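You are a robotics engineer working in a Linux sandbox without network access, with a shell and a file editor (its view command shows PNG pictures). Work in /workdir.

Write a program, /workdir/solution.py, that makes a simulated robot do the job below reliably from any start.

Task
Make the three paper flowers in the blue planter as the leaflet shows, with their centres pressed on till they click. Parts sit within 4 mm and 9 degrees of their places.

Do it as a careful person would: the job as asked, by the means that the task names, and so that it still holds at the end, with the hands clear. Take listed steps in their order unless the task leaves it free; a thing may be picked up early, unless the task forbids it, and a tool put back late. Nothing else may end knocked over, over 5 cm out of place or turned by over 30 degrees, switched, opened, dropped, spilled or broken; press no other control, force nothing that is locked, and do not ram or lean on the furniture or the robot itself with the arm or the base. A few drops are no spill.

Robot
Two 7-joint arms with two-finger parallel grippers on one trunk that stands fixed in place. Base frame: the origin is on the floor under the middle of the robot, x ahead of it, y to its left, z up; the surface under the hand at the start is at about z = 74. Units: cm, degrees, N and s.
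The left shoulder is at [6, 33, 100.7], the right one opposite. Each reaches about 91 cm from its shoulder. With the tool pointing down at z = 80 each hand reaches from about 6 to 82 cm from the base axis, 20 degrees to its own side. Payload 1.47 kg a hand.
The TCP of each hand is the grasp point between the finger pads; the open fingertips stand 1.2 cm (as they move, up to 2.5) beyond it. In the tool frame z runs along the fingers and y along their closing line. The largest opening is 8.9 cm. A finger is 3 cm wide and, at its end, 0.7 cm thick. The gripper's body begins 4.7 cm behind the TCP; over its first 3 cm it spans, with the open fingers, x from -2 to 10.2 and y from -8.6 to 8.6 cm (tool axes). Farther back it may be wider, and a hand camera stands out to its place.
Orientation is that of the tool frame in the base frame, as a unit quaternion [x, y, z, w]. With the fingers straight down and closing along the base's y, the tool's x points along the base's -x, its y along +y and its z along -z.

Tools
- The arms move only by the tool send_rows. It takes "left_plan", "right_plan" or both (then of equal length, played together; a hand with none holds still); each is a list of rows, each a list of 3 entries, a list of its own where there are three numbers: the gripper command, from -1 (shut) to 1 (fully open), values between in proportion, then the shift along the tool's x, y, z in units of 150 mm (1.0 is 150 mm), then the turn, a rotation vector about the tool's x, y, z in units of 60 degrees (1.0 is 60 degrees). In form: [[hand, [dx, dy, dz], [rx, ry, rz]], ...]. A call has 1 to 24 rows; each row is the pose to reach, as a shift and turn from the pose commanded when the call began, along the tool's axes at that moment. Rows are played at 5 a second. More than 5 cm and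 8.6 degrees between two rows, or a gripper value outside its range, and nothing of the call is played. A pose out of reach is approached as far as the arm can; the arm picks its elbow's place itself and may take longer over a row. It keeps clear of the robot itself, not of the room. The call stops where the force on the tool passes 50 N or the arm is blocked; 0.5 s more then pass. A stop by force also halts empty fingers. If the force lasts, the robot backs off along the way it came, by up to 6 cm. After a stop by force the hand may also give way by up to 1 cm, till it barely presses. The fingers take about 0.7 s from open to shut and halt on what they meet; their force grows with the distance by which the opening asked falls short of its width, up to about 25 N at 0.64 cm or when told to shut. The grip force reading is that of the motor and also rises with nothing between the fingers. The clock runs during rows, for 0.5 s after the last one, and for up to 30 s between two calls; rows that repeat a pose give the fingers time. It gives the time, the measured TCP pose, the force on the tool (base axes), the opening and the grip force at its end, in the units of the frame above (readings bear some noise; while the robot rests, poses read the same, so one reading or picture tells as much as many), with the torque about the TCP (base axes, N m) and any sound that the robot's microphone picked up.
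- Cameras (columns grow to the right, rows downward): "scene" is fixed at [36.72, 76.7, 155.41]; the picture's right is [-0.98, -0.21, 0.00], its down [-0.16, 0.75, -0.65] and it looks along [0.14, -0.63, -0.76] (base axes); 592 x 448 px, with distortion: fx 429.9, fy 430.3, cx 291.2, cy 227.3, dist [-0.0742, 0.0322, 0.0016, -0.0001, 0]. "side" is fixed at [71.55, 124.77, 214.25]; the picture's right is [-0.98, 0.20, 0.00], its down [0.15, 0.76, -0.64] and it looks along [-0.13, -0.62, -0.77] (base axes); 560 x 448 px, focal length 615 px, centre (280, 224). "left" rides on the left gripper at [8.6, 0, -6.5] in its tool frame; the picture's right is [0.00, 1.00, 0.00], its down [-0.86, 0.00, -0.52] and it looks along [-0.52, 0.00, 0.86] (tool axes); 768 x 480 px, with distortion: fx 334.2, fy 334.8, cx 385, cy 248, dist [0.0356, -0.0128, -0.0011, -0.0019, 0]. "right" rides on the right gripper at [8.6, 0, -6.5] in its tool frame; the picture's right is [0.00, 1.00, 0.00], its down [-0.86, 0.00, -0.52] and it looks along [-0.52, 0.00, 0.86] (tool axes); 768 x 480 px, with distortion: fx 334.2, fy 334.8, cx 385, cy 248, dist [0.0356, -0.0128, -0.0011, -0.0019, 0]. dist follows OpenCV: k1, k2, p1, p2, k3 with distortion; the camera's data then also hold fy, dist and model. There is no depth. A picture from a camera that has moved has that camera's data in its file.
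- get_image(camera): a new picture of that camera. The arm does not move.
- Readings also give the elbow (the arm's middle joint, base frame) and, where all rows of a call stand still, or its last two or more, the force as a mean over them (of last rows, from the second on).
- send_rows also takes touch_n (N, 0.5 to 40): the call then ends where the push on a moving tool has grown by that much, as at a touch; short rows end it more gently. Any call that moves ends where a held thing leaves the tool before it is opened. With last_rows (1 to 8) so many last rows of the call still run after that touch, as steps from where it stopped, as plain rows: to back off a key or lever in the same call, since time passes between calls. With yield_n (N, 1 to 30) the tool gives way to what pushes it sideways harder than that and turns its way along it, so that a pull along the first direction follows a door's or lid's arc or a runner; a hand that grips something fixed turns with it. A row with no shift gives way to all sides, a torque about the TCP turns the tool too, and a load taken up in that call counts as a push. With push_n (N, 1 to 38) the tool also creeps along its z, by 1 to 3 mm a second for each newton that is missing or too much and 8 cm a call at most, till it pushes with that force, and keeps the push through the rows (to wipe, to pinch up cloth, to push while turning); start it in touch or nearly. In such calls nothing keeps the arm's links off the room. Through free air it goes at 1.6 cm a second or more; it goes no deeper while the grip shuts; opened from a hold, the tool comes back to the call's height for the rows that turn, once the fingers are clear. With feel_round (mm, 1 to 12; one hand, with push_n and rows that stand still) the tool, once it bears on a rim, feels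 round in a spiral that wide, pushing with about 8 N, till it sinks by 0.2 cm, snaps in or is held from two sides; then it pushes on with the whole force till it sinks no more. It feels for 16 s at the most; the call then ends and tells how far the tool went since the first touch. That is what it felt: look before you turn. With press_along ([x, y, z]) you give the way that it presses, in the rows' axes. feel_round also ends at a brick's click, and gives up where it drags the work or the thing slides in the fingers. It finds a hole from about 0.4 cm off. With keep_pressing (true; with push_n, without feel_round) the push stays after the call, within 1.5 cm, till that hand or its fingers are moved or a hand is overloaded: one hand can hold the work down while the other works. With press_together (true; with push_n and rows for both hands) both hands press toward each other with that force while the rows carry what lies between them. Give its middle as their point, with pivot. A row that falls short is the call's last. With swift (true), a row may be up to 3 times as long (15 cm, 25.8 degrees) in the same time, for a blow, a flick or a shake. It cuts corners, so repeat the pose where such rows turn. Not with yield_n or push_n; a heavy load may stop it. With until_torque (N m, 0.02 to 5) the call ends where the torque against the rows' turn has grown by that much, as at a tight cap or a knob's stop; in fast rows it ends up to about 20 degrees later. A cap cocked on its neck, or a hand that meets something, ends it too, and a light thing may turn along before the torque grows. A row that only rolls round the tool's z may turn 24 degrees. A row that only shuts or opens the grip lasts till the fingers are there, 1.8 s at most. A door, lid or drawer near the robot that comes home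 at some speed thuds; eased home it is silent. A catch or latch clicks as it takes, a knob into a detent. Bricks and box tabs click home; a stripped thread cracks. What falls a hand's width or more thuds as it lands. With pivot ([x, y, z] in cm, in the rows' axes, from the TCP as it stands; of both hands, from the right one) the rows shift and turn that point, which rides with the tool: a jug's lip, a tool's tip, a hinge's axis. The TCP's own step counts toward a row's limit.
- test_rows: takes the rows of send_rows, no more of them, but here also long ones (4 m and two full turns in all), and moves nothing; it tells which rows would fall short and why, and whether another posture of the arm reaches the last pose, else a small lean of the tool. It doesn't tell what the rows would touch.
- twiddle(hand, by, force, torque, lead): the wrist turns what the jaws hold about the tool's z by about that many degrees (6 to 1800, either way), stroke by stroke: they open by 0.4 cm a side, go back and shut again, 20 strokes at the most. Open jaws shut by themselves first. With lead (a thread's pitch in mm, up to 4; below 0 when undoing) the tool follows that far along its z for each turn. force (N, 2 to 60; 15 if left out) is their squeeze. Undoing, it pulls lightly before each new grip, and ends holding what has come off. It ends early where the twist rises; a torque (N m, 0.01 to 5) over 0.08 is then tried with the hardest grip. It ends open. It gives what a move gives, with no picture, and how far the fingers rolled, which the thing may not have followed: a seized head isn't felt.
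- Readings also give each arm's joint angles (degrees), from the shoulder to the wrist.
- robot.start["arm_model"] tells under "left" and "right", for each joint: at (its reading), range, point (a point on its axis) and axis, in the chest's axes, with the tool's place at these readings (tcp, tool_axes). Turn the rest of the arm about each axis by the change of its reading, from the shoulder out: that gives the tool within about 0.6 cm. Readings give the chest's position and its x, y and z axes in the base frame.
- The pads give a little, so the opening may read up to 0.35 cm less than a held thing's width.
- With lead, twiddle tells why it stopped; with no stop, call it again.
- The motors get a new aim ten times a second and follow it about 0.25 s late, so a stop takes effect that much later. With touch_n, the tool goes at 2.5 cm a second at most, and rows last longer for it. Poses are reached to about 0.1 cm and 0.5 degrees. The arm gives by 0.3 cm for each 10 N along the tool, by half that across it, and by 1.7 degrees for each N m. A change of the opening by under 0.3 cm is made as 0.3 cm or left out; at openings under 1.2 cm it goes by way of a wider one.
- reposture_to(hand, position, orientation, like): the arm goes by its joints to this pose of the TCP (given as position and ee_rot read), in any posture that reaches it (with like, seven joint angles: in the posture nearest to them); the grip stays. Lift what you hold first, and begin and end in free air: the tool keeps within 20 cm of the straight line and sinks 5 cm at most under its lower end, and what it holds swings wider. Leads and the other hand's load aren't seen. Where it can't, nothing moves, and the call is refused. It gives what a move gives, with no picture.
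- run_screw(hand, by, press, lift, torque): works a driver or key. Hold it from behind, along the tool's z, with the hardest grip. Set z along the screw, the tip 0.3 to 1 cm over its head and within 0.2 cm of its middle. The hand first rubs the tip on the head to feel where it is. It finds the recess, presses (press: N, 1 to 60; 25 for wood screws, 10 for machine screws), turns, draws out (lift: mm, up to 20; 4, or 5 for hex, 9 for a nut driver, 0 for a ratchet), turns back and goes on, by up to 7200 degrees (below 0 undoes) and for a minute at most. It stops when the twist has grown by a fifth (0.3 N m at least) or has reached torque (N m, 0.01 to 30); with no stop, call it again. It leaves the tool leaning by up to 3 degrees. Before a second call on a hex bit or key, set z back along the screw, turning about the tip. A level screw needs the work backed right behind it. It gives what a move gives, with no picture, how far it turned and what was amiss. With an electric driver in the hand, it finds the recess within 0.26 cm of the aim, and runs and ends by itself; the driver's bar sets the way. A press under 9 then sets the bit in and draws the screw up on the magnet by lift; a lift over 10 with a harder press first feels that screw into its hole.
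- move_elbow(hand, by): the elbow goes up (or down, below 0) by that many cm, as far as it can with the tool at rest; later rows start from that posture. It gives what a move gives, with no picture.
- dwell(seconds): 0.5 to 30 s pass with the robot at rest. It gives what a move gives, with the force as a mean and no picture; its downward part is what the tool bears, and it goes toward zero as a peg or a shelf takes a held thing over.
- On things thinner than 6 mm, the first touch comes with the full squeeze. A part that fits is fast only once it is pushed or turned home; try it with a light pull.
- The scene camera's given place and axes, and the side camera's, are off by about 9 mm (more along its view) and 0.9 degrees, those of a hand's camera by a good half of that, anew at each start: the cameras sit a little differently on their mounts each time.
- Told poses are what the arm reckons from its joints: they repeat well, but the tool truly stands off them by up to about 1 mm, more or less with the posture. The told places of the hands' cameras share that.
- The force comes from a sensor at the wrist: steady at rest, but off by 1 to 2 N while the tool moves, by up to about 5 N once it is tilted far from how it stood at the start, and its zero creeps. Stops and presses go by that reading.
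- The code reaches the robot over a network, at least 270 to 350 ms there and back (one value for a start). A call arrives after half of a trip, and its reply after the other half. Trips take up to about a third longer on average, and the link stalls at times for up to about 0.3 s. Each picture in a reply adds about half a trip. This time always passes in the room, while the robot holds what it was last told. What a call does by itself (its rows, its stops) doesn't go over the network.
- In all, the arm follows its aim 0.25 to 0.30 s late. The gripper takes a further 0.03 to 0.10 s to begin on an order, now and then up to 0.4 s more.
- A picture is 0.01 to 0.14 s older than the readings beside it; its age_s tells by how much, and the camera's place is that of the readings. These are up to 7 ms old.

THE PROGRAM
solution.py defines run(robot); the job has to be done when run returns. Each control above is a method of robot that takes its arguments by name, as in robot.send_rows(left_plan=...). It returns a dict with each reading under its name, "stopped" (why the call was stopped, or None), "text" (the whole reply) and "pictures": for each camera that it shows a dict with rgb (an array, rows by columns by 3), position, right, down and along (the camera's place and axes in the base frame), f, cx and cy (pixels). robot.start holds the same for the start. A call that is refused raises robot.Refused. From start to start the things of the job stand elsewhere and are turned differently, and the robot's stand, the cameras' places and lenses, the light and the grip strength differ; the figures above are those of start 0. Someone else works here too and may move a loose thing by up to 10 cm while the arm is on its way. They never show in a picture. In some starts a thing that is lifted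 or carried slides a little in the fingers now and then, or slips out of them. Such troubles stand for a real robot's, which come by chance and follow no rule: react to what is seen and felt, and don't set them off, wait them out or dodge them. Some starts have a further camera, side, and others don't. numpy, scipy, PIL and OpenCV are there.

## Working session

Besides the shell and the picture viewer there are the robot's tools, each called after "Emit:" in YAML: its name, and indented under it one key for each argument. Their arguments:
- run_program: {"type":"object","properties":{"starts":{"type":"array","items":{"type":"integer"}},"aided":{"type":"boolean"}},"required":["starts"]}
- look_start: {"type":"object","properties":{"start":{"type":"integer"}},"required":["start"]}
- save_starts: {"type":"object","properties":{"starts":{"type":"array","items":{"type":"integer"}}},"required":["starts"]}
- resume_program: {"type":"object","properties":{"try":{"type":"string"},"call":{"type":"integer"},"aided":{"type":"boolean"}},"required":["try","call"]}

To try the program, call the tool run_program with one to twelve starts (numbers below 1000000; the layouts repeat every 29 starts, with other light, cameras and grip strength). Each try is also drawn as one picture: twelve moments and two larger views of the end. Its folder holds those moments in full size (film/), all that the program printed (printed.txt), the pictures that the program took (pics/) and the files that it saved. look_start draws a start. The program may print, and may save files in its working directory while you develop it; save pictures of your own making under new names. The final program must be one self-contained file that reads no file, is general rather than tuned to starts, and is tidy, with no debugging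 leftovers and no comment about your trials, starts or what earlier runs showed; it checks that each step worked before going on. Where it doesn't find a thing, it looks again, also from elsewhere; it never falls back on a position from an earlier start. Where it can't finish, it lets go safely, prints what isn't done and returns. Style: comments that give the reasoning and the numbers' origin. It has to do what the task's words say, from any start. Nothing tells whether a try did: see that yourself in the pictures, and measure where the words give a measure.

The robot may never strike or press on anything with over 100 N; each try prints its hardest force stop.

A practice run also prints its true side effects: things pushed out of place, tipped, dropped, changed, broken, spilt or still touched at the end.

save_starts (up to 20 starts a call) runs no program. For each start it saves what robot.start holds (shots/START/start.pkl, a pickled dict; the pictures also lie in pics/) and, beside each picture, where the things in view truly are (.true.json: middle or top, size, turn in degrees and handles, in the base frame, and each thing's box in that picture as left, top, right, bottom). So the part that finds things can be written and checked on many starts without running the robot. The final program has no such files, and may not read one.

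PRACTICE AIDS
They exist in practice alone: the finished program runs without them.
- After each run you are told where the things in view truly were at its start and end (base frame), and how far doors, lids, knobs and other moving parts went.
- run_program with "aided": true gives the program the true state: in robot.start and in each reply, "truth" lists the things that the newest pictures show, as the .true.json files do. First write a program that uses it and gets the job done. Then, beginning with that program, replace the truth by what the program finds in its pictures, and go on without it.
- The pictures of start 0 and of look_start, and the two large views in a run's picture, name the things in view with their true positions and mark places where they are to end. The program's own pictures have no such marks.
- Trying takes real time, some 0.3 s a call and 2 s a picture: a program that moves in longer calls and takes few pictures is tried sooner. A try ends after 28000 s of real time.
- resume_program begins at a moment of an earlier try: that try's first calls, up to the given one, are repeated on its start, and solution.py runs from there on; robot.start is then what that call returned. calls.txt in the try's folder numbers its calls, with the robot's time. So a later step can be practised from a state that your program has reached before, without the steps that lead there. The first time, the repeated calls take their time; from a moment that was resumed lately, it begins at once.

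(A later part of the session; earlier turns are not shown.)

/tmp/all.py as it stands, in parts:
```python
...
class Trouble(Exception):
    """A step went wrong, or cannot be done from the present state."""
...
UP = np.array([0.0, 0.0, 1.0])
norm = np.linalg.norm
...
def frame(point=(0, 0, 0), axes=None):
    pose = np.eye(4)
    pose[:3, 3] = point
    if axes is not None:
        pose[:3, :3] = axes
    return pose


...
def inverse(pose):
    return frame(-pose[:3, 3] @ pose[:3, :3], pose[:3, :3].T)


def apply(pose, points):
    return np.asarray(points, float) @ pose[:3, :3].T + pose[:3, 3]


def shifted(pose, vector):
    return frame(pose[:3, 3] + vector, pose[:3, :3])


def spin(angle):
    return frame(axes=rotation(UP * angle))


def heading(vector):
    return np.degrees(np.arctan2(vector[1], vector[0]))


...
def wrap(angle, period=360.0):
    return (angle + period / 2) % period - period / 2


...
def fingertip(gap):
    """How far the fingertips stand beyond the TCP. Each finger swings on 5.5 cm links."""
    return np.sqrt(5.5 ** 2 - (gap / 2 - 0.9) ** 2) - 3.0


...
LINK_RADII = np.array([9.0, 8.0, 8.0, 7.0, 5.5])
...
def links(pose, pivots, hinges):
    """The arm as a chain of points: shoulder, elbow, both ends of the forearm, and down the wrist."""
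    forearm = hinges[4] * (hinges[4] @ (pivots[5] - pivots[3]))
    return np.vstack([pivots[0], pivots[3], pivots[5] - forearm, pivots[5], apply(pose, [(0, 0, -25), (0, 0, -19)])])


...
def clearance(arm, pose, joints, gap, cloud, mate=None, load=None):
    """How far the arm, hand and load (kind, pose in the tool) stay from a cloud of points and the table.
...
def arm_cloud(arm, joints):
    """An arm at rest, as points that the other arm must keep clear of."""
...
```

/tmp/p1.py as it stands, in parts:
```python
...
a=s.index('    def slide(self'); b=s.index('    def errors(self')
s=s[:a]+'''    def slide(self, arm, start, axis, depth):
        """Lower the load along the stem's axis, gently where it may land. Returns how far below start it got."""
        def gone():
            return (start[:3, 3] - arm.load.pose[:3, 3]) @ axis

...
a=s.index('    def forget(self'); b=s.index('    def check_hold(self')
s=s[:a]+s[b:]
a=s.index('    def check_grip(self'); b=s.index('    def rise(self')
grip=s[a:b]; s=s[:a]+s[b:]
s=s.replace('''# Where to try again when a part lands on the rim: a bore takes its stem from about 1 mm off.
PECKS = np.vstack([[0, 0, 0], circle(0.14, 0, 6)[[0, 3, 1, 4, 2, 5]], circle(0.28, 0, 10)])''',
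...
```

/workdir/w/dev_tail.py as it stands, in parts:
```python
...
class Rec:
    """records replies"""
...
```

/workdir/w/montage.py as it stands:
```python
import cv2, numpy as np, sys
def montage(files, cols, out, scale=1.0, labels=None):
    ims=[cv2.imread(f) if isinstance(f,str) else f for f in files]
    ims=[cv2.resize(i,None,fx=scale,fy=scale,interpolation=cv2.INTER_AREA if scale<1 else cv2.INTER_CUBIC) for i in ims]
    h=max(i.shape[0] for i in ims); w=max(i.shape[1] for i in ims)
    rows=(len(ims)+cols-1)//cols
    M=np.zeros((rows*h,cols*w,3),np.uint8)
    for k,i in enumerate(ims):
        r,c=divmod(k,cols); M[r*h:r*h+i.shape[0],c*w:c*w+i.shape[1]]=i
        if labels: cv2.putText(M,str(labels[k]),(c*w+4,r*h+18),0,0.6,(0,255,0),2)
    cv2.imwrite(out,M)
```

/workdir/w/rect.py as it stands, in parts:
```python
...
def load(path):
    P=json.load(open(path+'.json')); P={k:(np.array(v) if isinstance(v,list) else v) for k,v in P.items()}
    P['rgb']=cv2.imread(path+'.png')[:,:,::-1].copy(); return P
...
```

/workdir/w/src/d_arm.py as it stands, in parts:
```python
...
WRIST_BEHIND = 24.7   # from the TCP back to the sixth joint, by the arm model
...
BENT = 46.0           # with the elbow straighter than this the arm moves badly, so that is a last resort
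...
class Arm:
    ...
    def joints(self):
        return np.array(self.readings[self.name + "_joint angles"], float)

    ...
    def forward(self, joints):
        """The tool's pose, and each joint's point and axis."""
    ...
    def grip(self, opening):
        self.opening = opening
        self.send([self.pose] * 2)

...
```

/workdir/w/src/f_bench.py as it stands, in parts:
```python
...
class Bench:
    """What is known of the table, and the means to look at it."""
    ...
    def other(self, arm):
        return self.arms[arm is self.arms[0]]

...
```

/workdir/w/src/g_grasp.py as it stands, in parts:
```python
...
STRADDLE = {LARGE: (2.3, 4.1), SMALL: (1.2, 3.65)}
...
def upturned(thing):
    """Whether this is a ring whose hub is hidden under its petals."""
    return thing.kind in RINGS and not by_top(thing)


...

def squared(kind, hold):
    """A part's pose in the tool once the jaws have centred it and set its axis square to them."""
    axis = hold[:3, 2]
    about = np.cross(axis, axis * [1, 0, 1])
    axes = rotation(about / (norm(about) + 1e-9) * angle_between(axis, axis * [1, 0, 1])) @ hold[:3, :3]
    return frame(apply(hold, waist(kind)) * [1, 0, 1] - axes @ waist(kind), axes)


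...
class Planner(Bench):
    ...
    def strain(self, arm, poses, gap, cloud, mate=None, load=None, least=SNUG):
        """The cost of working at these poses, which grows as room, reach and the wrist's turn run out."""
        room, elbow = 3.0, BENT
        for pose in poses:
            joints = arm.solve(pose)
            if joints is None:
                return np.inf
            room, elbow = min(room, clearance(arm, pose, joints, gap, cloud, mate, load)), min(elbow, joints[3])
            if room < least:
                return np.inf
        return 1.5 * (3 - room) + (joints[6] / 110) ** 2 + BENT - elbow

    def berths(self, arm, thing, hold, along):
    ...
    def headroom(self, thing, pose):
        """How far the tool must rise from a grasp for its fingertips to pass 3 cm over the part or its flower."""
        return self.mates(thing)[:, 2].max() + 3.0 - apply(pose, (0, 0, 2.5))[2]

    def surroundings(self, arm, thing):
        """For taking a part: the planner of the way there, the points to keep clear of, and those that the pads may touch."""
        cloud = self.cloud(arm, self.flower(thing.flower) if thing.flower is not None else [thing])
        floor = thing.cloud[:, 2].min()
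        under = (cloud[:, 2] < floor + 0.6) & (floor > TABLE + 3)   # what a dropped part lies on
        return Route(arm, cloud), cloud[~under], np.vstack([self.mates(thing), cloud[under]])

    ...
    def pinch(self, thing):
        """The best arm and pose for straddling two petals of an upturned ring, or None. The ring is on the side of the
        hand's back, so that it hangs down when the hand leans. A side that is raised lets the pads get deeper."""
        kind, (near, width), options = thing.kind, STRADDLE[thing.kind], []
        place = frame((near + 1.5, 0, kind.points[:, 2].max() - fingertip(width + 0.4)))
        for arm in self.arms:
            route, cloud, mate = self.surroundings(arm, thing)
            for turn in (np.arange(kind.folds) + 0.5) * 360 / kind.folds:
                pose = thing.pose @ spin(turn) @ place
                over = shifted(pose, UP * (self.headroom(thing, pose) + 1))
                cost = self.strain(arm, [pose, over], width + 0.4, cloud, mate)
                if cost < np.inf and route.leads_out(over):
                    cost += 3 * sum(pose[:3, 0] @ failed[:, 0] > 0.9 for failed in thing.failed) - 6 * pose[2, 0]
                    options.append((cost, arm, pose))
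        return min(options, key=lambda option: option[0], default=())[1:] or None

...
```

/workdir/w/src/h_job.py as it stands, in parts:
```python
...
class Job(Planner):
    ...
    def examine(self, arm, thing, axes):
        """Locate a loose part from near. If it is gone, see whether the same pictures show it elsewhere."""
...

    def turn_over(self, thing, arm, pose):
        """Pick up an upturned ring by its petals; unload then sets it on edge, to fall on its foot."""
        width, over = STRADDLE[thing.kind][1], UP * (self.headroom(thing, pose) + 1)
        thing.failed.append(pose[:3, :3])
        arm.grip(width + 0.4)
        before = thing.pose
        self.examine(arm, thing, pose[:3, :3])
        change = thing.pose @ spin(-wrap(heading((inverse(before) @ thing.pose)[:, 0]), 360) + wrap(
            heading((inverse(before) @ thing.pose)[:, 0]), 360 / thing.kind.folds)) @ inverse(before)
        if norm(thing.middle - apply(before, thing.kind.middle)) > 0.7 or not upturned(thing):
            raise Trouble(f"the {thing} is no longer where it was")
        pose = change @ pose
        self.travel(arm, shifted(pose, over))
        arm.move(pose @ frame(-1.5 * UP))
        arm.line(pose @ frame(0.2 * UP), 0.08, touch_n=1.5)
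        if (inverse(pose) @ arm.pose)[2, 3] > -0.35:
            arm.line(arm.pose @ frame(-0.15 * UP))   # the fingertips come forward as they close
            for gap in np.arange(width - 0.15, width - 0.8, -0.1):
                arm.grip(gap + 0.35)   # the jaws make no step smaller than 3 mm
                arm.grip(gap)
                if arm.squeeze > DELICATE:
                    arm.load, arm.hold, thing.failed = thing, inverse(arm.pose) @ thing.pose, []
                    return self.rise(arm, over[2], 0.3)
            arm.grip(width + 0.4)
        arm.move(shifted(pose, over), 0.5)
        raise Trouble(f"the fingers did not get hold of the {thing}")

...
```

```bash
cd /workdir/w; cat c.py | head -30; python3 c.py 080_start121 240 250 | cut -c1-420; grep -l "meet the other arm" ../runs/*/log.txt | head -20; cat src/a_base.py | sed -n 1,116p
```

```text
exec(open('/workdir/w/rp.py').read())
calls(sys.argv[1],int(sys.argv[2]),int(sys.argv[3]))
240 send_rows left 2 {} [35.09, -18.68, 76.56] J [50, 39, 12, 98, -11, 44, 67] F [-0.3, -0.9, -0.1] gap 3.56 stopped in row 2 ( 
241 send_rows left 18 {} [35.11, -18.63, 81.98] J [50, 33, 13, 97, -10, 51, 66] F [-0.1, -1.3, -0.4] gap 3.52  
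242 send_rows left 7 {} [35.06, -18.7, 90.96] J [49, 27, 14, 91, -8, 62, 65] F [-0.2, -1.1, -0.3] gap 3.52  
243 reposture_to left 0 {'like': [89.6, 7.3, -0.8, 113.0, -86.2, 86.3, 120.1]} [31.1, -16.11, 112.56] J [85, 7, 4, 113, -86, 87, 120] F [-0.5, -1.0, 0.2] gap 3.52  
244 send_rows left 12 {} [31.11, -15.98, 106.18] J [85, 12, 4, 116, -87, 87, 128] F [-0.4, -0.9, 0.6] gap 3.52  
245 send_rows left 7 {} [31.12, -15.98, 106.17] J [85, 12, 4, 116, -87, 87, 128] F [-0.4, -1.0, 0.6] gap 3.52  
246 send_rows left 5 {} [31.09, -16.01, 112.13] J [84, 8, 5, 113, -87, 87, 121] F [-0.3, -1.1, 0.1] gap 3.52  
247 reposture_to left 0 {'like': [89.6, 7.3, -0.8, 113.0, -86.2, 86.3, 120.1]} [31.1, -16.02, 112.56] J [84, 7, 5, 113, -86, 87, 120] F [-0.4, -1.1, 0.0] gap 3.52  
248 send_rows left 12 {} [31.09, -16.03, 106.23] J [84, 12, 6, 116, -87, 87, 128] F [-0.1, -1.2, 0.3] gap 3.52  
249 send_rows left 7 {} [31.09, -16.03, 106.26] J [84, 12, 6, 116, -87, 87, 128] F [-0.2, -1.4, 0.2] gap 3.52  
250 send_rows left 5 {} [31.13, -16.07, 112.26] J [83, 8, 6, 113, -87, 87, 120] F [-0.4, -1.0, -0.2] gap 3.52  
../runs/065_start97/log.txt
../runs/080_start121/log.txt
"""Make three paper flowers in the blue planter.

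The hand cameras are calibrated on the planter's holes. Parts are found by colour and
located by fitting their outlines to several pictures. Each is taken by its hub with the
corners of the finger pads, the hand leaning so that its camera looks down the hub, and is
lowered on to its stem by sight and touch. Every step is checked before the next.

Units are cm, degrees and N. A pose is a 4x4 matrix in the base frame.
"""
import collections
import copy
import functools
import itertools

import cv2
import numpy as np
from scipy import ndimage
from scipy.optimize import least_squares
from scipy.spatial.transform import Rotation


class Trouble(Exception):
    """A step went wrong, or cannot be done from the present state."""


# ---------------------------------------------------------------- geometry

UP = np.array([0.0, 0.0, 1.0])
norm = np.linalg.norm


def rotation(vector):
    return cv2.Rodrigues(np.radians(np.asarray(vector, float)))[0]


def turn_of(matrix):
    return np.degrees(Rotation.from_matrix(matrix[:3, :3]).as_rotvec())


def frame(point=(0, 0, 0), axes=None):
    pose = np.eye(4)
    pose[:3, 3] = point
    if axes is not None:
        pose[:3, :3] = axes
    return pose


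def rigid(pose):
    """The pose with its axes made square again, so that rounding errors cannot grow."""
    return frame(pose[:3, 3], Rotation.from_matrix(pose[:3, :3]).as_matrix())


def inverse(pose):
    return frame(-pose[:3, 3] @ pose[:3, :3], pose[:3, :3].T)


def apply(pose, points):
    return np.asarray(points, float) @ pose[:3, :3].T + pose[:3, 3]


def shifted(pose, vector):
    return frame(pose[:3, 3] + vector, pose[:3, :3])


def spin(angle):
    return frame(axes=rotation(UP * angle))


def heading(vector):
    return np.degrees(np.arctan2(vector[1], vector[0]))


def angle_between(a, b):
    return np.degrees(np.arctan2(norm(np.cross(a, b)), np.dot(a, b)))


def wrap(angle, period=360.0):
    return (angle + period / 2) % period - period / 2


def tipped(axis):
    """The shortest rotation that takes z to this axis."""
    about = np.cross(UP, axis)
    about = about / norm(about) if norm(about) > 1e-6 else np.array([1.0, 0, 0])
    return rotation(about * angle_between(UP, axis))


def leaning(yaw, pitch):
    """Tool axes. At pitch 0 the fingers point down; at yaw 0 the camera is on the robot's side.
    A pitch below 0 leans the hand away from the camera, which then rides over the fingertips."""
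    return rotation([0, 0, yaw]) @ rotation([0, 180 - pitch, 0])


def between(start, end, part):
    turn = turn_of(inverse(start) @ end)
    return frame(start[:3, 3] * (1 - part) + end[:3, 3] * part, start[:3, :3] @ rotation(turn * part))


def circle(radius, z, count=20):
    angles = np.arange(count) * 2 * np.pi / count
    return np.column_stack([radius * np.cos(angles), radius * np.sin(angles), np.full(count, z)])


def lathe(*profile):
    """Points of a round solid, from (radius, height) pairs."""
    return np.vstack([circle(radius, z) for radius, z in profile])


def grid(*ranges):
    return np.stack(np.meshgrid(*ranges, indexing="ij"), -1)


def corners(low, high):
    return grid(*zip(low, high)).reshape(-1, 3).astype(float)
```

```bash
cd /workdir/w; cat mk.sh dev_head.py dev_tail.py | cut -c1-220
```

```text
#!/bin/bash
# mk.sh [run upto]: dev build
cd /workdir/w; cat src/*.py dev_tail.py > ../solution.py
if [ -n "$1" ]; then echo "REPLAY = ('$1', $2)" >> ../solution.py; fi
python -m py_compile ../solution.py

# ---- dev only
import pickle, time, traceback
np.set_printoptions(precision=2, suppress=True, linewidth=170)
class Rec:
    def __init__(s, robot):
        s._r = robot; s.start = robot.start; s.Refused = robot.Refused; s.log = []; s.n = 0
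    def __getattr__(s, name):
        f = getattr(s._r, name)
        def g(**kw):
            try: r = f(**kw)
            except s._r.Refused as e:
                s.log.append((name, kw, str(e))); print('REFUSED', name, str(e)[:200]); raise
            s.n += 1
            q = dict(r)
            if r.get('pictures'): q['pictures'] = {c: {k: v for k, v in p.items() if k != 'rgb'} for c, p in r['pictures'].items()}
            s.log.append((name, kw, q))
            odd = [l for l in r['text'].split('\n') if l and not l.startswith(('left_', 'right_', 'chest', 'clock', 'truth', 'stopped'))]
            if odd and name != 'get_image' and any('leant' in l or 'heard' in l or 'short' in l for l in odd): print('   [%d]' % s.n, name, [l[:110] for l in odd][:3])
            return r
        return g
    def save(s):
        pickle.dump(dict(start=s.start, log=s.log), open('rec.pkl', 'wb'))


# ---- dev only
import pickle, time, traceback, os, glob
np.set_printoptions(precision=2, suppress=True, linewidth=170)
REPLAY = None
JOINTS = lambda kw: next((np.round(r[kw.get('hand', 'left') + '_joint angles']) for n, k, r in ROBOT.log[::-1] if n != 'get_image'), '')
Arm.force = property(lambda s: np.array(s.readings[s.name + '_force'], float))
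class Done(BaseException): pass
class Rec:
    """records replies"""
    def __init__(s, robot, n=0, start=None):
        s._r = robot; s.log = []; s.n = s.n0 = n; s.start = start or robot.start; s.snaps = []; s.rooms = []
        s.Refused = robot.Refused if robot else type('Refused', (Exception,), {})
    def __getattr__(s, name):
        def g(**kw):
            if s._r is None: raise Done()
            s.n += 1
            try: r = getattr(s._r, name)(**kw)
            except s.Refused as e:
                s.n -= 1; print('   [%d] REFUSED' % s.n, name, str(e)[:200], np.round(kw.get('like', 0)), JOINTS(kw)); raise
            q = dict(r)
            if r.get('pictures'): q['pictures'] = {c: {k: v for k, v in p.items() if k != 'rgb'} for c, p in r['pictures'].items()}
            s.log.append((name, kw, q))
            odd = [l for l in r['text'].split('\n') if l and not l.startswith(('left_', 'right_', 'chest', 'clock', 'truth', 'stopped'))]
            if odd and name != 'get_image' and any('leant' in l or 'heard' in l or 'short' in l for l in odd): print('   [%d]' % s.n, name, [l[:130] for l in odd][:3])
            if r.get('stopped') and 'as much as was asked' not in r['stopped']: print('   [%d] STOP' % s.n, name, r['stopped'][:150])
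            return r
        return g
    def save(s):
        pickle.dump(dict(start=s.start, log=s.log, n0=s.n0, snaps=s.snaps, rooms=s.rooms, base=REPLAY), open('rec.pkl', 'wb'))
KINDS = {k.name: k for k in (PLANTER, SOCKET, HOLE, SHORT, TALL, LEAF, LARGE, SMALL, CENTRE)}
def _td(t): return copy.deepcopy(dict(vars(t), kind=t.kind.name))
def _dt(d):
    t = Thing(KINDS[d['kind']], d['colour'], d['pose']); vars(t).update(copy.deepcopy(d), kind=t.kind, pose=rigid(d['pose'])); return t
def snap(b, what, thing=None, views=(), **more):
    ix = lambda t: next((i for i, u in enumerate(b.things) if u is t), None)
    if not ROBOT.rooms or ROBOT.rooms[-1] is not b.room: ROBOT.rooms.append(b.room)
    ROBOT.snaps.append(dict(what=what, n=ROBOT.n, things=[_td(t) for t in b.things], planter=_td(b.planter), room=len(ROBOT.rooms) - 1, slips=b.slips,
        readings={k: v for k, v in b.arms[0].readings.items() if k not in ('pictures', 'arm_model')},
        arms=[copy.deepcopy(dict({k: v for k, v in vars(a).items() if k not in ('robot', 'readings', 'view', 'load')}, load=ix(a.load))) for a in b.arms],
        thing=None if thing is None else ix(thing) if ix(thing) is not None else _td(thing),
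        views=[(getattr(v, 'n', 0), v.arm.name, v.gap, ix(v.load), v.hold) for v in views], more=copy.deepcopy(more)))
def restore(R, S, robot):
    b = Job(robot); b.things = [_dt(d) for d in S['things']]; b.room = R['rooms'][S['room']]; b.slips = S.get('slips', 0); b.surveyed = True
    b.planter = b.things[0] if b.things else _dt(S['planter']); b.arms[0].readings.update(S['readings'])
    for a, d in zip(b.arms, S['arms']):
        lim = a.limits; vars(a).update(d); a.limits = lim; a.hold = a.hold if a.hold is None else rigid(a.hold); a.grasped = a.hold if a.grasped is None else a.grasped; a.load = None if d['load'] is None else b.things[d[
    A = {a.name: a for a in b.arms}; views = []
    for n, name, gap, load, hold in S['views']:
        v = View(rgb(R['log'][n - R['n0'] - 1][2]['pictures'][name]) if n else R['start']['pictures'][name], A[name]); v.n = n
        v.gap, v.load, v.hold = gap, None if load is None else b.things[load], hold; views.append(v)
    t = S['thing']
    return b, None if t is None else b.things[t] if isinstance(t, int) else _dt(t), views
_vinit = View.__init__
def _vi(self, *a):
    _vinit(self, *a); self.n = ROBOT.n
View.__init__ = _vi
def before(cls, name, pre):
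    f = getattr(cls, name)
    def g(self, *a, **k):
        pre(self, *a, **k); return f(self, *a, **k)
    setattr(cls, name, g)
before(Bench, 'refine', lambda b, t, views, spread, joint=None: snap(b, 'refine', t, views, spread=spread, joint=joint))
before(Bench, 'find_parts', lambda b, views: snap(b, 'find_parts', None, views))
before(Bench, 'map_room', lambda b, views: snap(b, 'map_room', None, views))
before(Bench, 'calibrate', lambda b, arm, views: snap(b, 'calibrate', None, views, arm=arm.name))
before(Job, 'add', lambda b, *a: snap(b, 'add'))
before(Job, 'press', lambda b, *a: snap(b, 'add'))
before(Job, 'fetch', lambda b, t, along, g: snap(b, 'fetch', t, along=along))
before(Job, 'mount', lambda b, arm, along, k: snap(b, 'mount', arm.load, along=along))
def load_rec(d):
    d = glob.glob(f'/workdir/runs/{d}')[0]; R = pickle.load(open(d + '/rec.pkl', 'rb'))
    files = [f for f in sorted(glob.glob(d + '/pics/*.png'), key=lambda f: int(os.path.basename(f).split('_')[0])) if not os.path.basename(f).startswith('000_')]
    k = len(files) - sum(len(r.get('pictures') or {}) for _, _, r in R['log'])
    for name, kw, r in R['log']:
        if isinstance(r, dict) and r.get('pictures'):
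            for c, p in r['pictures'].items():
                if 'file' not in p: p['file'] = files[k]; assert c in files[k]; k += 1
    return R
def rgb(p):
    if 'rgb' not in p: p['rgb'] = cv2.imread(p['file'])[:, :, ::-1].copy()
    return p
TN = {'planter': 'flower planter', 'large ring': 'large petal ring', 'small ring': 'small petal ring', 'centre': 'flower centre'}
def cmp(t, T):
    c = [u for u in T or [] if u['name'] == TN.get(t.kind.name, t.kind.name)]
    s = f"{str(t):17} {t.pose[:3,3].round(2)} y{heading(t.pose[:,0]):.0f} t{t.tilt:.0f} mf {getattr(t,'misfit',0):.2f}"
    if not c: return s
    m = apply(t.pose, UP * c[0]['size'][2] / 2); u = min(c, key=lambda u: norm(m - u['centre']))
    dy = wrap(heading(t.pose[:, 0]) - u['yaw'], 360 / t.kind.folds) if t.kind.folds else 0
    return s + f" | err {m-u['centre']} yaw {dy:.0f} tilt {u['tilt']}"
def trace(cls, name, after):
    f = getattr(cls, name)
    def g(self, *a, **k):
        r = f(self, *a, **k)
        s = after(self, r, *a, **k)
        if s: print('[%d] %s: %s' % (ROBOT.n, name, s))
        return r
    setattr(cls, name, g)
TR = lambda b: b.arms[0].readings.get('truth')
SURVEYED = [False]
def _survey(b, r, *a):
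    SURVEYED[0] = True
    return '\n' + '\n'.join('     ' + cmp(t, TR(b)) for t in b.things if t.kind is not SOCKET) + f'\n room {len(b.room)} clock {b.arms[0].readings["clock"]}'
trace(Bench, 'survey', _survey)
trace(Bench, 'calibrate', lambda b, r, arm, views: f'{arm.name} {r} n {len(views)} mount {arm.mount[:3,3]} {turn_of(arm.mount)} off {arm.offset[2]:.2f} along {(inverse(CAMERA_IN_TOOL) @ arm.camera_in_tool)[2,3]:.2f} errz
trace(Bench, 'refine', lambda b, r, t, views, *a: SURVEYED[0] and f'{len(views)}v {"" if r else "FAILED "}{cmp(t, TR(b))}')
trace(Planner, 'dragging', lambda b, r, t: f'{r[0].name} {r[1][2][:3,3]} {r[1][2][:3,2]} {(r[1][3]-r[1][2])[:3,3]}')
trace(Planner, 'obstacle', lambda b, r, t: str(r))
trace(Planner, 'choose', lambda b, r, t, *a: r and f'{t} {t.middle[:2].round(0)} cost {r[0]:.1f} {r[1].name} {r[2:4]} {r.berth is not None}')
trace(Job, 'take', lambda b, r, t, arm, yaw, pitch: f'gap {arm.gap} above plan {arm.pose[2,3]-grasp_pose(t,yaw,pitch)[2,3]:.2f} F {arm.force}')
trace(Job, 'check_hold', lambda b, r, arm, *a: f'waist {apply(arm.hold, waist(arm.load.kind))} lean {lean(arm.hold):.1f} roll {np.degrees(arm.hold[1,2]):.1f} gap {arm.gap}')
trace(Job, 'find_way_in', lambda b, r, arm, along, *a: f'entry {r[0]} less hole {(r[0]-b.hole(along))[:2]} axis {r[1]}')
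trace(Job, 'slide', lambda b, r, arm, start, axis, depth: f'gone {r:.2f}/{depth:.2f} F {arm.force}')
trace(Job, 'inspect', lambda b, r, arm, t, *a: f'{t} errors {np.array(b.errors(t))} clock {arm.readings["clock"]} cpu {time.process_time():.0f}\n')
trace(Job, 'review', lambda b, r, along, o: str([np.round(b.errors(t), 1).tolist() for t in b.flower(along)]))
trace(Job, 'press', lambda b, r, along: f'clicked {b.flower(along)[-1].clicked}')
trace(Job, 'lay_down', lambda b, r, arm: 'done')
trace(Job, 'fell_home', lambda b, r, *a: str(r))
trace(Bench, 'follow_planter', lambda b, r, *a: f'{r} {cmp(b.planter, TR(b))}')
trace(Bench, 'make_out', lambda b, r, t, views: SURVEYED[0] and f'{r} {cmp(t, TR(b))}')
before(Job, 'adjust', lambda b, t: (snap(b, 'add'), print('Adjusting', t, np.array(b.errors(t)))))
before(Bench, 'make_out', lambda b, t, views: snap(b, 'make_out', t, views))
before(Job, 'move_aside', lambda b, t: (snap(b, 'add'), print('Aside', t, t.middle)))
before(Job, 'strip', lambda b, t: (snap(b, 'add'), print('Adjusting by stripping', t)))
COUNT = collections.Counter()
def _add(b, kind, colour, along):
    COUNT[kind, along] += 1
    if COUNT[kind, along] > 7: raise Done()
before(Job, 'add', _add)
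_run = run
def run(robot):
    global ROBOT, Job
    ROBOT = Rec(robot)
    if REPLAY:
        R = load_rec(REPLAY[0]); S = [S for S in R['snaps'] if S['n'] == REPLAY[1] and S['what'] in ('add', 'mount', 'fetch')][0]
        ROBOT = Rec(robot, S['n'], R['start']); job = restore(R, S, ROBOT)[0]; job.arms[0].readings.update(robot.start)
        SURVEYED[0] = True; Job = lambda robot: job
    import sys, io; out = sys.stdout; sys.stdout = io.StringIO()
    try: _run(ROBOT)
    except Done: print('cut short')
    except Exception: traceback.print_exc(file=__import__('sys').stdout)
    print('calls', ROBOT.n, 'cpu %.0f' % time.process_time())
    ROBOT.save(); text = sys.stdout.getvalue(); sys.stdout = out; open('log.txt', 'w').write(text)
    print('\n'.join(l[:75] for l in text.split('\n') if l.startswith(('Trying', 'Aside', 'Adjust', 'Cannot', 'The ', 'Giving', 'Not done', 'Done', 'cut', 'calls', 'Traceback')))[-400:])
```

```bash
cd /workdir/w; cat rp.py | cut -c1-200; grep -n -B3 -A3 "meet the other arm" ../runs/065_start97/log.txt | cut -c1-250 | head -40; grep -h -o "(row [0-9]*: [^;]*;" ../runs/*/log.txt | sed 's/row [0-9]*//' | sort | uniq -c
```

```text
# offline replay: python rp.py RUN [upto] ; leaves JOB, ROBOT
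import sys; sys.path.insert(0,"/workdir/w")
exec(''.join(open(f).read() for f in sorted(__import__('glob').glob('/workdir/w/src/*.py')))+open('/workdir/w/dev_tail.py').read())
from montage import montage
def show(p,pose,z=3):
    im=np.exp(p.tones+p.view.arm.table_colour)[...,:3]; g=im[...,2]; im=np.stack([im[...,1]*g,g,im[...,0]*g],-1)-4
    im=255*(np.clip(im,0,255)/255)**0.7*(0.45+0.55*p.weight[...,None])
    im=cv2.resize(im.astype(np.uint8),None,fx=z,fy=z,interpolation=cv2.INTER_CUBIC)
    for a,c in((p.seen,(255,255,0)),(p.draw(pose),(0,0,255))):
        m=(cv2.resize(a,None,fx=z,fy=z,interpolation=cv2.INTER_LINEAR)>0.5).astype(np.uint8)
        cv2.drawContours(im,cv2.findContours(m,cv2.RETR_LIST,cv2.CHAIN_APPROX_NONE)[0],-1,c,1)
    return im
def state(d,n,what='refine',k=0):
    global ROBOT
    R=load_rec(d) if isinstance(d,str) else d; S=[S for S in R['snaps'] if S['n']==n and S['what']==what][k]; ROBOT=Rec(None,n,R['start']); SURVEYED[0]=True
    return (*restore(R,S,ROBOT),S['more'])
def calls(d,a,b):
    R=load_rec(d)
    for i,(n,kw,r) in [(i,x) for i,x in enumerate(R['log'],1+R.get('n0',0)) if a<=i<=b]:
        h=kw.get('hand') or kw.get('camera') or ('left' if 'left_plan' in kw else 'right')
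        o={k:(np.round(v,1).tolist() if not isinstance(v,str) else v) for k,v in kw.items() if not k.endswith('_plan') and k!='hand'}
        if isinstance(r,str): print(i,n,h,o,'REFUSED',r[:300])
        elif n=='get_image': print(i,n,os.path.basename(r['pictures'][h]['file']))
        else: print(i,n,h,len(kw.get(h+'_plan',[])),{k:v for k,v in o.items() if k not in('position','orientation')},r[h+'_position'],'J',np.round(r[h+'_joint angles']).astype(int).tolist(),'F',r[h+'_
def room_pic(job,f):
    im=np.full((400,800,3),255,np.uint8); P=lambda p:(int(400-p[1]*5),int(400-(p[0]-25)*5))
    for p in job.room[np.argsort(job.room[:,2])]:
        h=min(1,(p[2]-74)/30); cv2.circle(im,P(p),4,(int(255*(1-h)),180-int(180*h),int(255*h)),-1)
    for t in job.things:
        for p in t.cloud: cv2.circle(im,P(p),1,(0,120,0),-1)
    cv2.imwrite(f,im); return im
def fits(run,ns,f='a.png',z=3,redo=True):
    R=load_rec(run); ims=[]
    for n in ns:
        job,t,v,m=state(R,n)
        if redo: job.refine(t,v,m['spread'],m['joint'])
        ims+=[show(p,t.pose,z) for p in job.patches(t,v)]
    H=max(i.shape[0] for i in ims); W=max(i.shape[1] for i in ims); c=min(4,len(ims)); ims+= [ims[0]*0]*(-len(ims)%c)
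    ims=[np.pad(i,((0,H-i.shape[0]),(0,W-i.shape[1]),(0,0))) for i in ims]
    cv2.imwrite(f,np.vstack([np.hstack(ims[i:i+c]) for i in range(0,len(ims),c)]))
136-[1133] choose: orange small ring [23. 40.] cost 44.9 right (240, -58) False
137-[1140] refine: 2v orange small ring [22.58 39.76 75.15] y28 t178 mf 0.01 | err [ 0.08  0.03 -0.1 ] yaw 0 tilt 180
138-[1140] choose: orange small ring [23. 40.] cost 44.4 right (240, -58) False
139:   [1143] send_rows ['right hand out of reach, approached as far as the arm can: row 5 (row 5: the arm would meet the other arm; short by 1.2 cm and 0.0', "right joints allow a turn about the tool's z of: [0.0, -30.0]"]
140:   [1144] send_rows ['right hand out of reach, approached as far as the arm can: row 1 (row 1: the arm would meet the other arm; short by 1.2 cm and 0.0', "right joints allow a turn about the tool's z of: [0.0, -30.0]"]
141-Trying again: the right arm fell short.
142-[1144] choose: orange small ring [23. 40.] cost 47.4 right (240, -58) False
143-[1151] refine: 2v orange small ring [22.57 39.76 75.17] y28 t178 mf 0.01 | err [ 0.08  0.04 -0.08] yaw 0 tilt 180
144-[1151] choose: orange small ring [23. 40.] cost 47.7 right (240, -58) False
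145:   [1154] send_rows ['right hand out of reach, approached as far as the arm can: row 5 (row 5: the arm would meet the other arm; short by 1.3 cm and 0.0', "right joints allow a turn about the tool's z of: [0.0, -30.0]"]
146:   [1155] send_rows ['right hand out of reach, approached as far as the arm can: row 1 (row 1: the arm would meet the other arm; short by 1.2 cm and 0.0', "right joints allow a turn about the tool's z of: [0.0, -30.0]"]
147-Trying again: the right arm fell short.
148-cut short
149-calls 1159 cpu 147
     14 (: the arm would meet the other arm;
      2 (: the arm would meet the robot's body;
```

```bash
cd /workdir/w; grep -l "robot's body" ../runs/*/log.txt; cat > t_self.py <<'E'
exec(open('/workdir/w/rp.py').read())
import re
def margins(arm, other, r):
    ja, jo = np.array(r[arm.name+'_joint angles'],float), np.array(r[other.name+'_joint angles'],float)
    pose,*h = arm.forward(ja); ch = links(pose,*h)
    po,*ho = other.forward(jo); co = links(po,*ho)
    ped = np.array([[*other.shoulder[:2], z] for z in np.arange(74,101,3.)])
    out = []
    A = [a+(b-a)*t for a,b in zip(ch,ch[1:]) for t in np.linspace(0,1,12)]; RA = np.repeat(LINK_RADII,12)
    B = [a+(b-a)*t for a,b in zip(co,co[1:]) for t in np.linspace(0,1,12)]
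    A=np.array(A);B=np.array(B)
    D = norm(A[:,None]-B[None],axis=-1)-RA[:,None]-RA[None]
    i,j = np.unravel_index(D.argmin(),D.shape)
    Dp = norm(A[:,None]-ped[None],axis=-1)-RA[:,None]
    post = norm(A[:,:2],axis=1)-RA
    return clearance(arm,pose,ja,3,arm_cloud(other,jo)), D.min(), i//12, j//12, Dp.min(), post.min()
for d in sorted(glob.glob('/workdir/runs/0[5-8]*/rec.pkl')):
    R = pickle.load(open(d,'rb')); robot = Rec(None,0,R['start']); ROBOT = robot
    try: b = Bench(robot)
    except Exception as e: continue
    A = {a.name:a for a in b.arms}; best=[]
    for n,(name,kw,r) in enumerate(R['log']):
        if name not in('send_rows','reposture_to'): continue
        h = kw.get('hand') or ('left' if 'left_plan' in kw else 'right')
        p = np.array(r[h+'_position']); q = Rotation.from_quat(r[h+'_ee_rot']).as_matrix(); w = p-24.7*q[:,2]
        if 'would meet' in r['text']: print(d[14:28], n+R.get('n0',0)+1, h, p, w.round(0), np.round(margins(A[h], b.other(A[h]), r),1), re.findall('would meet [^;]*', r['text']))
        elif w[0]<22 and w[1]*A[h].side<8: best.append((*np.round(margins(A[h], b.other(A[h]), r),1), *w.round(0)))
    if best: print('   ok', d[14:28], np.array(min(best)), np.array(min(best,key=lambda x:x[5])))
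E
timeout 500 python3 t_self.py
```

```text
../runs/065_start97/log.txt
   ok 051_start60/re [  1.6  11.2   3.    0.   18.5   9.5  19.  -11.   91. ] [ 12.   11.6   3.    0.   21.8   8.3  19.  -11.  111. ]
   ok 055_start17/re [  5.3   5.9   3.    0.   15.3  12.3  22.  -18.  102. ] [ 22.2  22.8   3.    0.   37.3   1.3  -5.    7.  117. ]
   ok 056_start17/re [ 1.1 12.   3.   0.  18.8  9.  15.   9.  90. ] [ 6.2 10.3  3.   0.  18.6  8.7 15.   9.  95. ]
   ok 057_start17/re [  5.4   6.4   3.    0.   15.7  10.1  22.  -17.  102. ] [  5.4   6.4   3.    0.   15.7  10.1  22.  -17.  102. ]
   ok 058_start17/re [  5.3   4.5   3.    0.   13.9  14.4  18.  -17.  102. ] [  5.4   4.7   3.    0.   14.1  10.8  18.  -16.  102. ]
   ok 059_start70/re [  6.7   8.    3.    0.   17.3  11.6  18.  -13.  102. ] [  6.7   8.    3.    0.   17.3  11.6  18.  -13.  102. ]
   ok 059_start71/re [ 1.3 11.4  3.   0.  18.8  9.5 19.  11.  91. ] [  6.3  18.5   3.    0.   27.7   8.   15.    0.  101. ]
   ok 059_start72/re [ 2.1 13.3  3.   0.  22.1 11.3 21.   8.  96. ] [  6.7   7.9   3.    0.   17.1   9.6  22.   15.  102. ]
   ok 059_start73/re [ 14.1  15.2   3.    2.   27.   11.9  22.    7.  113. ] [ 14.1  15.2   3.    2.   27.   11.9  22.    7.  113. ]
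   ok 059_start74/re [  4.1  13.7   3.    2.   24.4   8.3  16.   -7.  118. ] [  6.8  17.    3.    0.   26.2   8.2  15.    1.  102. ]
   ok 059_start75/re [  4.3  11.8   3.    2.   24.6   6.7  15.    8.  121. ] [  4.3  11.8   3.    2.   24.6   6.7  15.    8.  121. ]
   ok 059_start77/re [  1.4   0.7   3.    0.   10.1   6.6  15.   19.  101. ] [ 4.4  8.   3.   0.  16.1  6.4 22.  16.  94. ]
   ok 060_start79/re [  7.    9.3   3.    0.   18.6  12.7  20.  -12.  102. ] [  7.    9.3   3.    0.   18.6  12.7  20.  -12.  102. ]
   ok 060_start80/re [  6.5  16.3   3.    0.   25.5   5.3  12.    1.  101. ] [  6.5  16.3   3.    0.   25.5   5.3  12.    1.  101. ]
   ok 060_start81/re [  4.3   4.1   3.    0.   19.9  -5.8   1.   12.  114. ] [  4.3   4.1   3.    0.   19.9  -5.8   1.   12.  114. ]
   ok 060_start82/re [ 2.6 23.3  3.   0.  32.1 11.8 19.  -4.  96. ] [  6.5  18.2   3.    0.   27.4   3.9  11.   -1.  101. ]
   ok 060_start83/re [ 2.3 12.7  3.   0.  21.5 11.8 20.   8.  97. ] [  6.2  23.    3.    0.   32.2   6.4  12.   -5.  101. ]
   ok 060_start84/re [  1.5   0.    3.    0.    9.4   4.2  16.   21.  102. ] [  3.3   2.6   3.    0.   14.3   2.7  10.  -16.  110. ]
   ok 060_start85/re [ 2.2 23.   3.   0.  31.7 10.8 18.  -4.  95. ] [  6.5  18.2   3.    0.   27.4   3.5  11.   -1.  101. ]
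   ok 060_start86/re [  6.9   8.3   3.    0.   17.6   8.1  19.  -12.  102. ] [  6.9   8.3   3.    0.   17.6   8.1  19.  -12.  102. ]
   ok 061_start80/re [  6.6   6.5   3.    0.   15.8  10.1  15.  -13.  102. ] [  6.6   6.5   3.    0.   15.8  10.1  15.  -13.  102. ]
   ok 062_start87/re [ 2.3 17.   3.   0.  25.8 13.9 21.  -4.  97. ] [  6.3  23.    3.    0.   32.2   6.3  12.   -5.  101. ]
   ok 062_start88/re [  1.2   9.5   3.    0.   16.1   5.7  15.  -12.   90. ] [ 22.5  22.2   3.    0.   32.9   4.7  11.    3.  118. ]
   ok 062_start89/re [  2.4   3.    3.    0.   12.8   8.2  22.   23.  104. ] [  8.3   7.3   3.    0.   18.5   6.1  17.   16.  113. ]
   ok 062_start90/re [  1.1   9.6   3.    0.   16.2   6.1  15.  -11.   90. ] [  6.5  17.8   3.    0.   27.    5.   12.    0.  102. ]
   ok 062_start91/re [ 1.1  9.3  3.   0.  15.9  5.9 15.  12.  90. ] [  8.3   7.7   3.    0.   17.6   5.1  15.   12.  107. ]
   ok 062_start92/re [  6.5  18.6   3.    0.   27.8   6.6  14.    1.  101. ] [  6.6  18.5   3.    0.   27.7   6.6  14.    1.  102. ]
   ok 062_start93/re [  7.1  10.6   3.    0.   19.9  10.9  18.    9.  102. ] [  7.1  20.8   3.    0.   30.    9.   16.    2.  102. ]
   ok 063_start88/re [  7.   20.7   3.    0.   29.9   8.2  15.    3.  102. ] [  7.   20.7   3.    0.   29.9   8.2  15.    3.  102. ]
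   ok 064_start100/r [ 1.9 20.3  3.   0.  28.8 12.4 20.  -0.  94. ] [  6.3  17.8   3.    0.   26.9   5.8  13.   -0.  101. ]
   ok 064_start101/r [ 2.1 13.7  3.   0.  22.5 11.5 21.   8.  96. ] [  8.1  13.4   3.    0.   22.8  11.4  21.    8.  102. ]
   ok 064_start102/r [  6.6  25.8   3.    0.   35.   12.5  18.    7.  102. ] [ 13.7  12.9   3.    2.   27.5  11.5  22.   -8.  117. ]
   ok 064_start103/r [  3.9  13.8   4.    0.   24.3   8.3  16.   -7.  117. ] [  3.9  13.8   4.    0.   24.3   8.3  16.   -7.  117. ]
   ok 064_start104/r [  4.1  11.5   3.    2.   24.5   6.6  15.    8.  121. ] [  4.1  11.5   3.    2.   24.5   6.6  15.    8.  121. ]
   ok 064_start105/r [  6.3  20.3   3.    0.   29.5  11.6  19.   -1.  101. ] [  6.3  20.3   3.    0.   29.5  11.6  19.   -1.  101. ]
   ok 064_start96/re [  9.8  11.1   3.    0.   21.3  10.   20.   12.  111. ] [ 18.   17.8   3.    0.   29.   -1.6   6.    1.  110. ]
   ok 064_start97/re [  0.2   5.8   3.    0.   16.    9.1  21.   20.  109. ] [  6.4  16.2   3.    0.   25.4   5.2  12.    1.  101. ]
   ok 064_start99/re [ 1.  10.8  3.   0.  17.4  8.2 18.  11.  90. ] [  1.5  11.5   3.    0.   18.8   7.6  19.  -11.   91. ]
065_start97/re 1006 right [17.83 33.57 81.04] [ 21.  20. 101.] [ 2.3  2.   2.   0.  11.1  5.6] ["would meet the robot's body"]
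065_start97/re 1007 right [17.85 33.57 81.02] [ 22.  20. 101.] [ 2.3  2.   2.   0.  11.1  5.6] ["would meet the robot's body"]
065_start97/re 1143 right [20.76 28.62 91.11] [ 10.  11. 104.] [ 2.3  5.   4.   0.  14.2  5.8] ['would meet the other arm']
065_start97/re 1144 right [20.76 28.62 91.13] [ 10.  11. 104.] [ 2.3  5.   4.   0.  14.2  5.8] ['would meet the other arm']
065_start97/re 1154 right [20.7  28.61 91.19] [ 10.  11. 104.] [ 2.3  5.   4.   0.  14.3  5.6] ['would meet the other arm']
065_start97/re 1155 right [20.7  28.59 91.21] [ 10.  10. 104.] [ 2.3  5.   4.   0.  14.3  5.6] ['would meet the other arm']
   ok 065_start97/re [  2.    7.1   4.    0.   17.2   6.1  10.    9.  110. ] [ 18.3  18.6   3.    0.   29.3  -1.4   5.    2.  108. ]
   ok 066_start97/re [  2.3   1.    3.    0.   10.5   8.9  19.  -22.  102. ] [  3.3   1.6   3.    0.   11.5   8.8  19.  -22.  105. ]
   ok 067_start97/re [  2.1   0.8   3.    0.   10.3   8.6  19.  -23.  102. ] [  3.    1.4   3.    0.   11.3   8.5  19.  -22.  105. ]
   ok 068_start106/r [ 14.9  17.9   3.    0.   27.3  12.6  20.   -2.  105. ] [ 17.9  18.1   3.    0.   27.7  12.2  20.   -3.  107. ]
   ok 068_start107/r [  6.8  10.5   3.    0.   19.8  11.1  22.   12.  102. ] [  6.8  10.5   3.    0.   19.8  11.1  22.   12.  102. ]
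   ok 068_start108/r [  7.    9.3   3.    0.   18.6  12.8  20.  -12.  102. ] [  7.    9.3   3.    0.   18.6  12.8  20.  -12.  102. ]
   ok 068_start109/r [ 2.1 19.1  3.   0.  27.7 12.4 20.   1.  95. ] [  6.4  16.4   3.    0.   25.5   5.2  12.    1.  101. ]
   ok 068_start111/r [  3.1   8.5   3.    0.   18.    5.6  20.  -13.  104. ] [  3.1   8.5   3.    0.   18.    5.6  20.  -13.  104. ]
   ok 068_start112/r [ 2.3 27.4  3.   0.  36.2 14.2 20.   8.  97. ] [  6.4  23.3   3.    0.   32.5   6.8  13.   -6.  101. ]
   ok 068_start113/r [  2.9   1.8   3.    0.   11.5   7.1  20.   23.  104. ] [  7.9   6.6   3.    0.   18.    5.3  15.   15.  113. ]
   ok 068_start114/r [ 2.1 23.3  3.   0.  32.  10.8 18.  -4.  95. ] [  6.4  18.4   3.    0.   27.5   3.6  11.   -1.  101. ]
   ok 068_start115/r [  6.7   8.1   3.    0.   17.4   8.1  18.  -12.  102. ] [  6.7   8.1   3.    0.   17.4   8.1  18.  -12.  102. ]
   ok 070_start116/r [ 2.6 19.5  3.   0.  28.3 12.9 20.  -1.  97. ] [  6.6  12.2   3.    0.   21.4   6.4  12.   -5.  102. ]
   ok 070_start121/r [  6.5  18.5   3.    0.   27.7   6.6  14.    1.  102. ] [  6.5  18.5   3.    0.   27.7   6.6  14.    1.  102. ]
   ok 072_start121/r [ 0.8 16.4  2.   0.  22.9  8.3 18.  -6.  83. ] [11.  12.7  3.   0.  20.5  5.7 16.  -7.  93. ]
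   ok 073_start121/r [  1.5   0.1   3.    2.   25.3   7.6  22.  -20.  123. ] [  3.1   2.4   3.    2.   32.8   6.5  20.  -17.  132. ]
   ok 074_start121/r [  6.7  18.1   3.    0.   27.3   3.6  11.    1.  102. ] [  6.7  18.1   3.    0.   27.3   3.6  11.    1.  102. ]
080_start121/r 244 left [ 31.11 -15.98 106.18] [  7. -16. 108.] [ 1.7  1.3  3.   0.  12.9 -1.1] ['would meet the other arm']
080_start121/r 245 left [ 31.12 -15.98 106.17] [  7. -16. 108.] [ 1.7  1.3  3.   0.  12.9 -1.1] ['would meet the other arm']
080_start121/r 248 left [ 31.09 -16.03 106.23] [  6. -16. 108.] [ 1.7  1.3  3.   0.  13.  -1.1] ['would meet the other arm']
080_start121/r 249 left [ 31.09 -16.03 106.26] [  6. -16. 108.] [ 1.7  1.3  3.   0.  13.  -1.1] ['would meet the other arm']
080_start121/r 252 left [ 31.13 -16.   106.19] [  7. -16. 108.] [ 1.6  1.3  3.   0.  12.9 -1.3] ['would meet the other arm']
080_start121/r 253 left [ 31.12 -16.01 106.22] [  7. -16. 108.] [ 1.7  1.3  3.   0.  12.9 -1.3] ['would meet the other arm']
080_start121/r 256 left [ 31.1  -16.02 106.09] [  6. -16. 108.] [ 1.6  1.3  3.   0.  12.9 -1.2] ['would meet the other arm']
080_start121/r 257 left [ 31.1  -16.02 106.13] [  6. -16. 108.] [ 1.6  1.3  3.   0.  12.9 -1.2] ['would meet the other arm']
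080_start121/r 260 left [ 31.1  -16.02 106.25] [  6. -16. 108.] [ 1.7  1.3  3.   0.  12.9 -1.2] ['would meet the other arm']
080_start121/r 261 left [ 31.1  -16.02 106.28] [  6. -16. 108.] [ 1.7  1.3  3.   0.  12.9 -1.1] ['would meet the other arm']
   ok 080_start121/r [  2.3   1.9   3.    0.   11.2   2.3   8.  -15.  101. ] [  2.7   2.3   3.    0.   16.7  -1.2   6.  -16.  114. ]
```

```bash
cd /workdir/w; cat ed.py; python3 - <<'E'
exec(open('ed.py').read())
import re
def rep(f, a, b):
    s = open('src/'+f).read(); assert s.count(a) == 1, (f, a, s.count(a)); open('src/'+f,'w').write(s.replace(a, b))
rep('g_grasp.py', '''def squared(kind, hold):''', '''def straddles(thing):
    """The tool poses for pinching an upturned ring. It is on the side of the hand's back, so that it hangs down
    when the hand leans."""
    kind, (near, width) = thing.kind, STRADDLE[thing.kind]
    place = frame((near + 1.5, 0, kind.points[:, 2].max() - fingertip(width + 0.4)))
    return [thing.pose @ spin(turn) @ place for turn in (np.arange(kind.folds) + 0.5) * 360 / kind.folds]


def squared(kind, hold):''')
rep('g_grasp.py', '''        """The best arm and pose for straddling two petals of an upturned ring, or None. The ring is on the side of the
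        hand's back, so that it hangs down when the hand leans. A side that is raised lets the pads get deeper."""
        kind, (near, width), options = thing.kind, STRADDLE[thing.kind], []
        place = frame((near + 1.5, 0, kind.points[:, 2].max() - fingertip(width + 0.4)))
        for arm in self.arms:
            route, cloud, mate = self.surroundings(arm, thing)
            for turn in (np.arange(kind.folds) + 0.5) * 360 / kind.folds:
                pose = thing.pose @ spin(turn) @ place
                over = shifted(pose, UP * (self.headroom(thing, pose) + 1))
                cost = self.strain(arm, [pose, over], width + 0.4, cloud, mate)
''', '''        """The best arm and pose for pinching an upturned ring, or None. At a raised side the pads get deeper."""
        options = []
        for arm in self.arms:
            route, cloud, mate = self.surroundings(arm, thing)
            for pose in straddles(thing):
                over = shifted(pose, UP * (self.headroom(thing, pose) + 1))
                cost = self.strain(arm, [pose, over], STRADDLE[thing.kind][1] + 0.4, cloud, mate)
''')
rep('g_grasp.py', '''        return 1.5 * (3 - room) + (joints[6] / 110) ** 2 + BENT - elbow
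''', '''        # The robot may refuse to bring a wrist within 23 cm of the other arm's base.
        crossing = max(0, 25 - norm((apply(poses[0], -UP * WRIST_BEHIND) - self.other(arm).shoulder)[:2]))
        return 1.5 * (3 - room) + (joints[6] / 110) ** 2 + BENT - elbow + crossing
''')
rep('h_job.py', '''    def turn_over(self, thing, arm, pose):
        """Pick up an upturned ring by its petals; unload then sets it on edge, to fall on its foot."""
        width, over = STRADDLE[thing.kind][1], UP * (self.headroom(thing, pose) + 1)
        thing.failed.append(pose[:3, :3])
        arm.grip(width + 0.4)
        before = thing.pose
        self.examine(arm, thing, pose[:3, :3])
        change = thing.pose @ spin(-wrap(heading((inverse(before) @ thing.pose)[:, 0]), 360) + wrap(
            heading((inverse(before) @ thing.pose)[:, 0]), 360 / thing.kind.folds)) @ inverse(before)
        if norm(thing.middle - apply(before, thing.kind.middle)) > 0.7 or not upturned(thing):
            raise Trouble(f"the {thing} is no longer where it was")
        pose = change @ pose
''', '''    def turn_over(self, thing, arm, planned):
        """Pick up an upturned ring by its petals; unload then sets it on edge, to tip on to its foot."""
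        width, over = STRADDLE[thing.kind][1], UP * (self.headroom(thing, planned) + 1)
        thing.failed.append(planned[:3, :3])
        arm.grip(width + 0.4)
        self.examine(arm, thing, planned[:3, :3])
        pose = min(straddles(thing), key=lambda pose: norm(pose - planned))
        if norm(pose - planned) > 1:
            raise Trouble(f"the {thing} is no longer where it was")
''')
E
sed -n 1,25p t_up2.py; sed -n '236,252p' ../runs/080_start121/calls.txt | cut -c1-150; python3 - <<'E'
import pickle
R=pickle.load(open('/workdir/runs/080_start121/rec.pkl','rb'))
print([(s['what'],s['n']) for s in R['snaps'] if s['what'] in('add',)])
E
head -3 ../runs/080_start121/calls.txt | cut -c1-200; tail -2 ../runs/080_start121/calls.txt | cut -c1-200
```

```text
def path(f):
    return f if '/' in f or f.startswith('dev') else '/workdir/w/src/'+f+('' if f.endswith('.py') else '.py')
def sub(f,a,b,n=1):
    f=path(f); s=open(f).read(); assert a in s,(f,a); open(f,'w').write(s.replace(a,b,n))
def cut(f,a,b,new):
    f=path(f); s=open(f).read(); i=s.index(a); j=s.index(b,i+1); open(f,'w').write(s[:i]+new+s[j:])
_Rec = Rec
def run(robot):
    global ROBOT
    start = pickle.load(open('/workdir/shots/121/start.pkl', 'rb'))
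    ROBOT = Rec(robot, 0, start)
    import sys, io; out = sys.stdout; sys.stdout = io.StringIO()
    try:
        b = Job(ROBOT); b.arms[0].readings.update({k: v for k, v in robot.start.items() if k != 'pictures'})
        for a in b.arms: a.opening = a.gap; a.grip(a.gap)
        for a in b.arms:
            if a.pose[2, 3] < TABLE + 24: a.move(shifted(a.pose, UP * (TABLE + 26 - a.pose[2, 3])))
        b.survey(0); snap(b, 'add')
        for t in b.things: print(cmp(t, TR(b)))
    except Exception: traceback.print_exc(file=sys.stdout)
    ROBOT.save(); text = sys.stdout.getvalue(); sys.stdout = out; open('log.txt', 'w').write(text)
236 472.8 s send_rows
237 474.2 s send_rows
238 474.5 s get_image
239 475.8 s send_rows
240 477.3 s send_rows
241 480.9 s send_rows
242 482.4 s send_rows
243 485.0 s send_rows
244 490.5 s reposture_to
245 491.9 s send_rows
246 496.8 s send_rows
247 498.3 s send_rows
248 500.1 s send_rows
249 502.9 s send_rows
250 505.4 s send_rows
251 505.7 s get_image
252 506.2 s get_image
[('add', 94), ('add', 128), ('add', 221), ('add', 221)]
1 3.9 s reposture_to
2 7.8 s reposture_to
3 8.1 s get_image
326 646.8 s send_rows
327 647.8 s send_rows
```

```bash
cd /workdir/w; sed -e 's/^    right(b, LARGE, .pink.)$/    right(b, SMALL, "orange"); raise Done()/' t_up1.py > t_up3.py; grep -n "raise Done" t_up3.py t_up.py; ./mk.sh 080_start121 221; cat t_up.py t_up3.py >> ../solution.py; python3 -m py_compile ../solution.py
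```

```text
t_up3.py:14:    right(b, SMALL, "orange"); raise Done()
t_up3.py:24:    raise Done()
```

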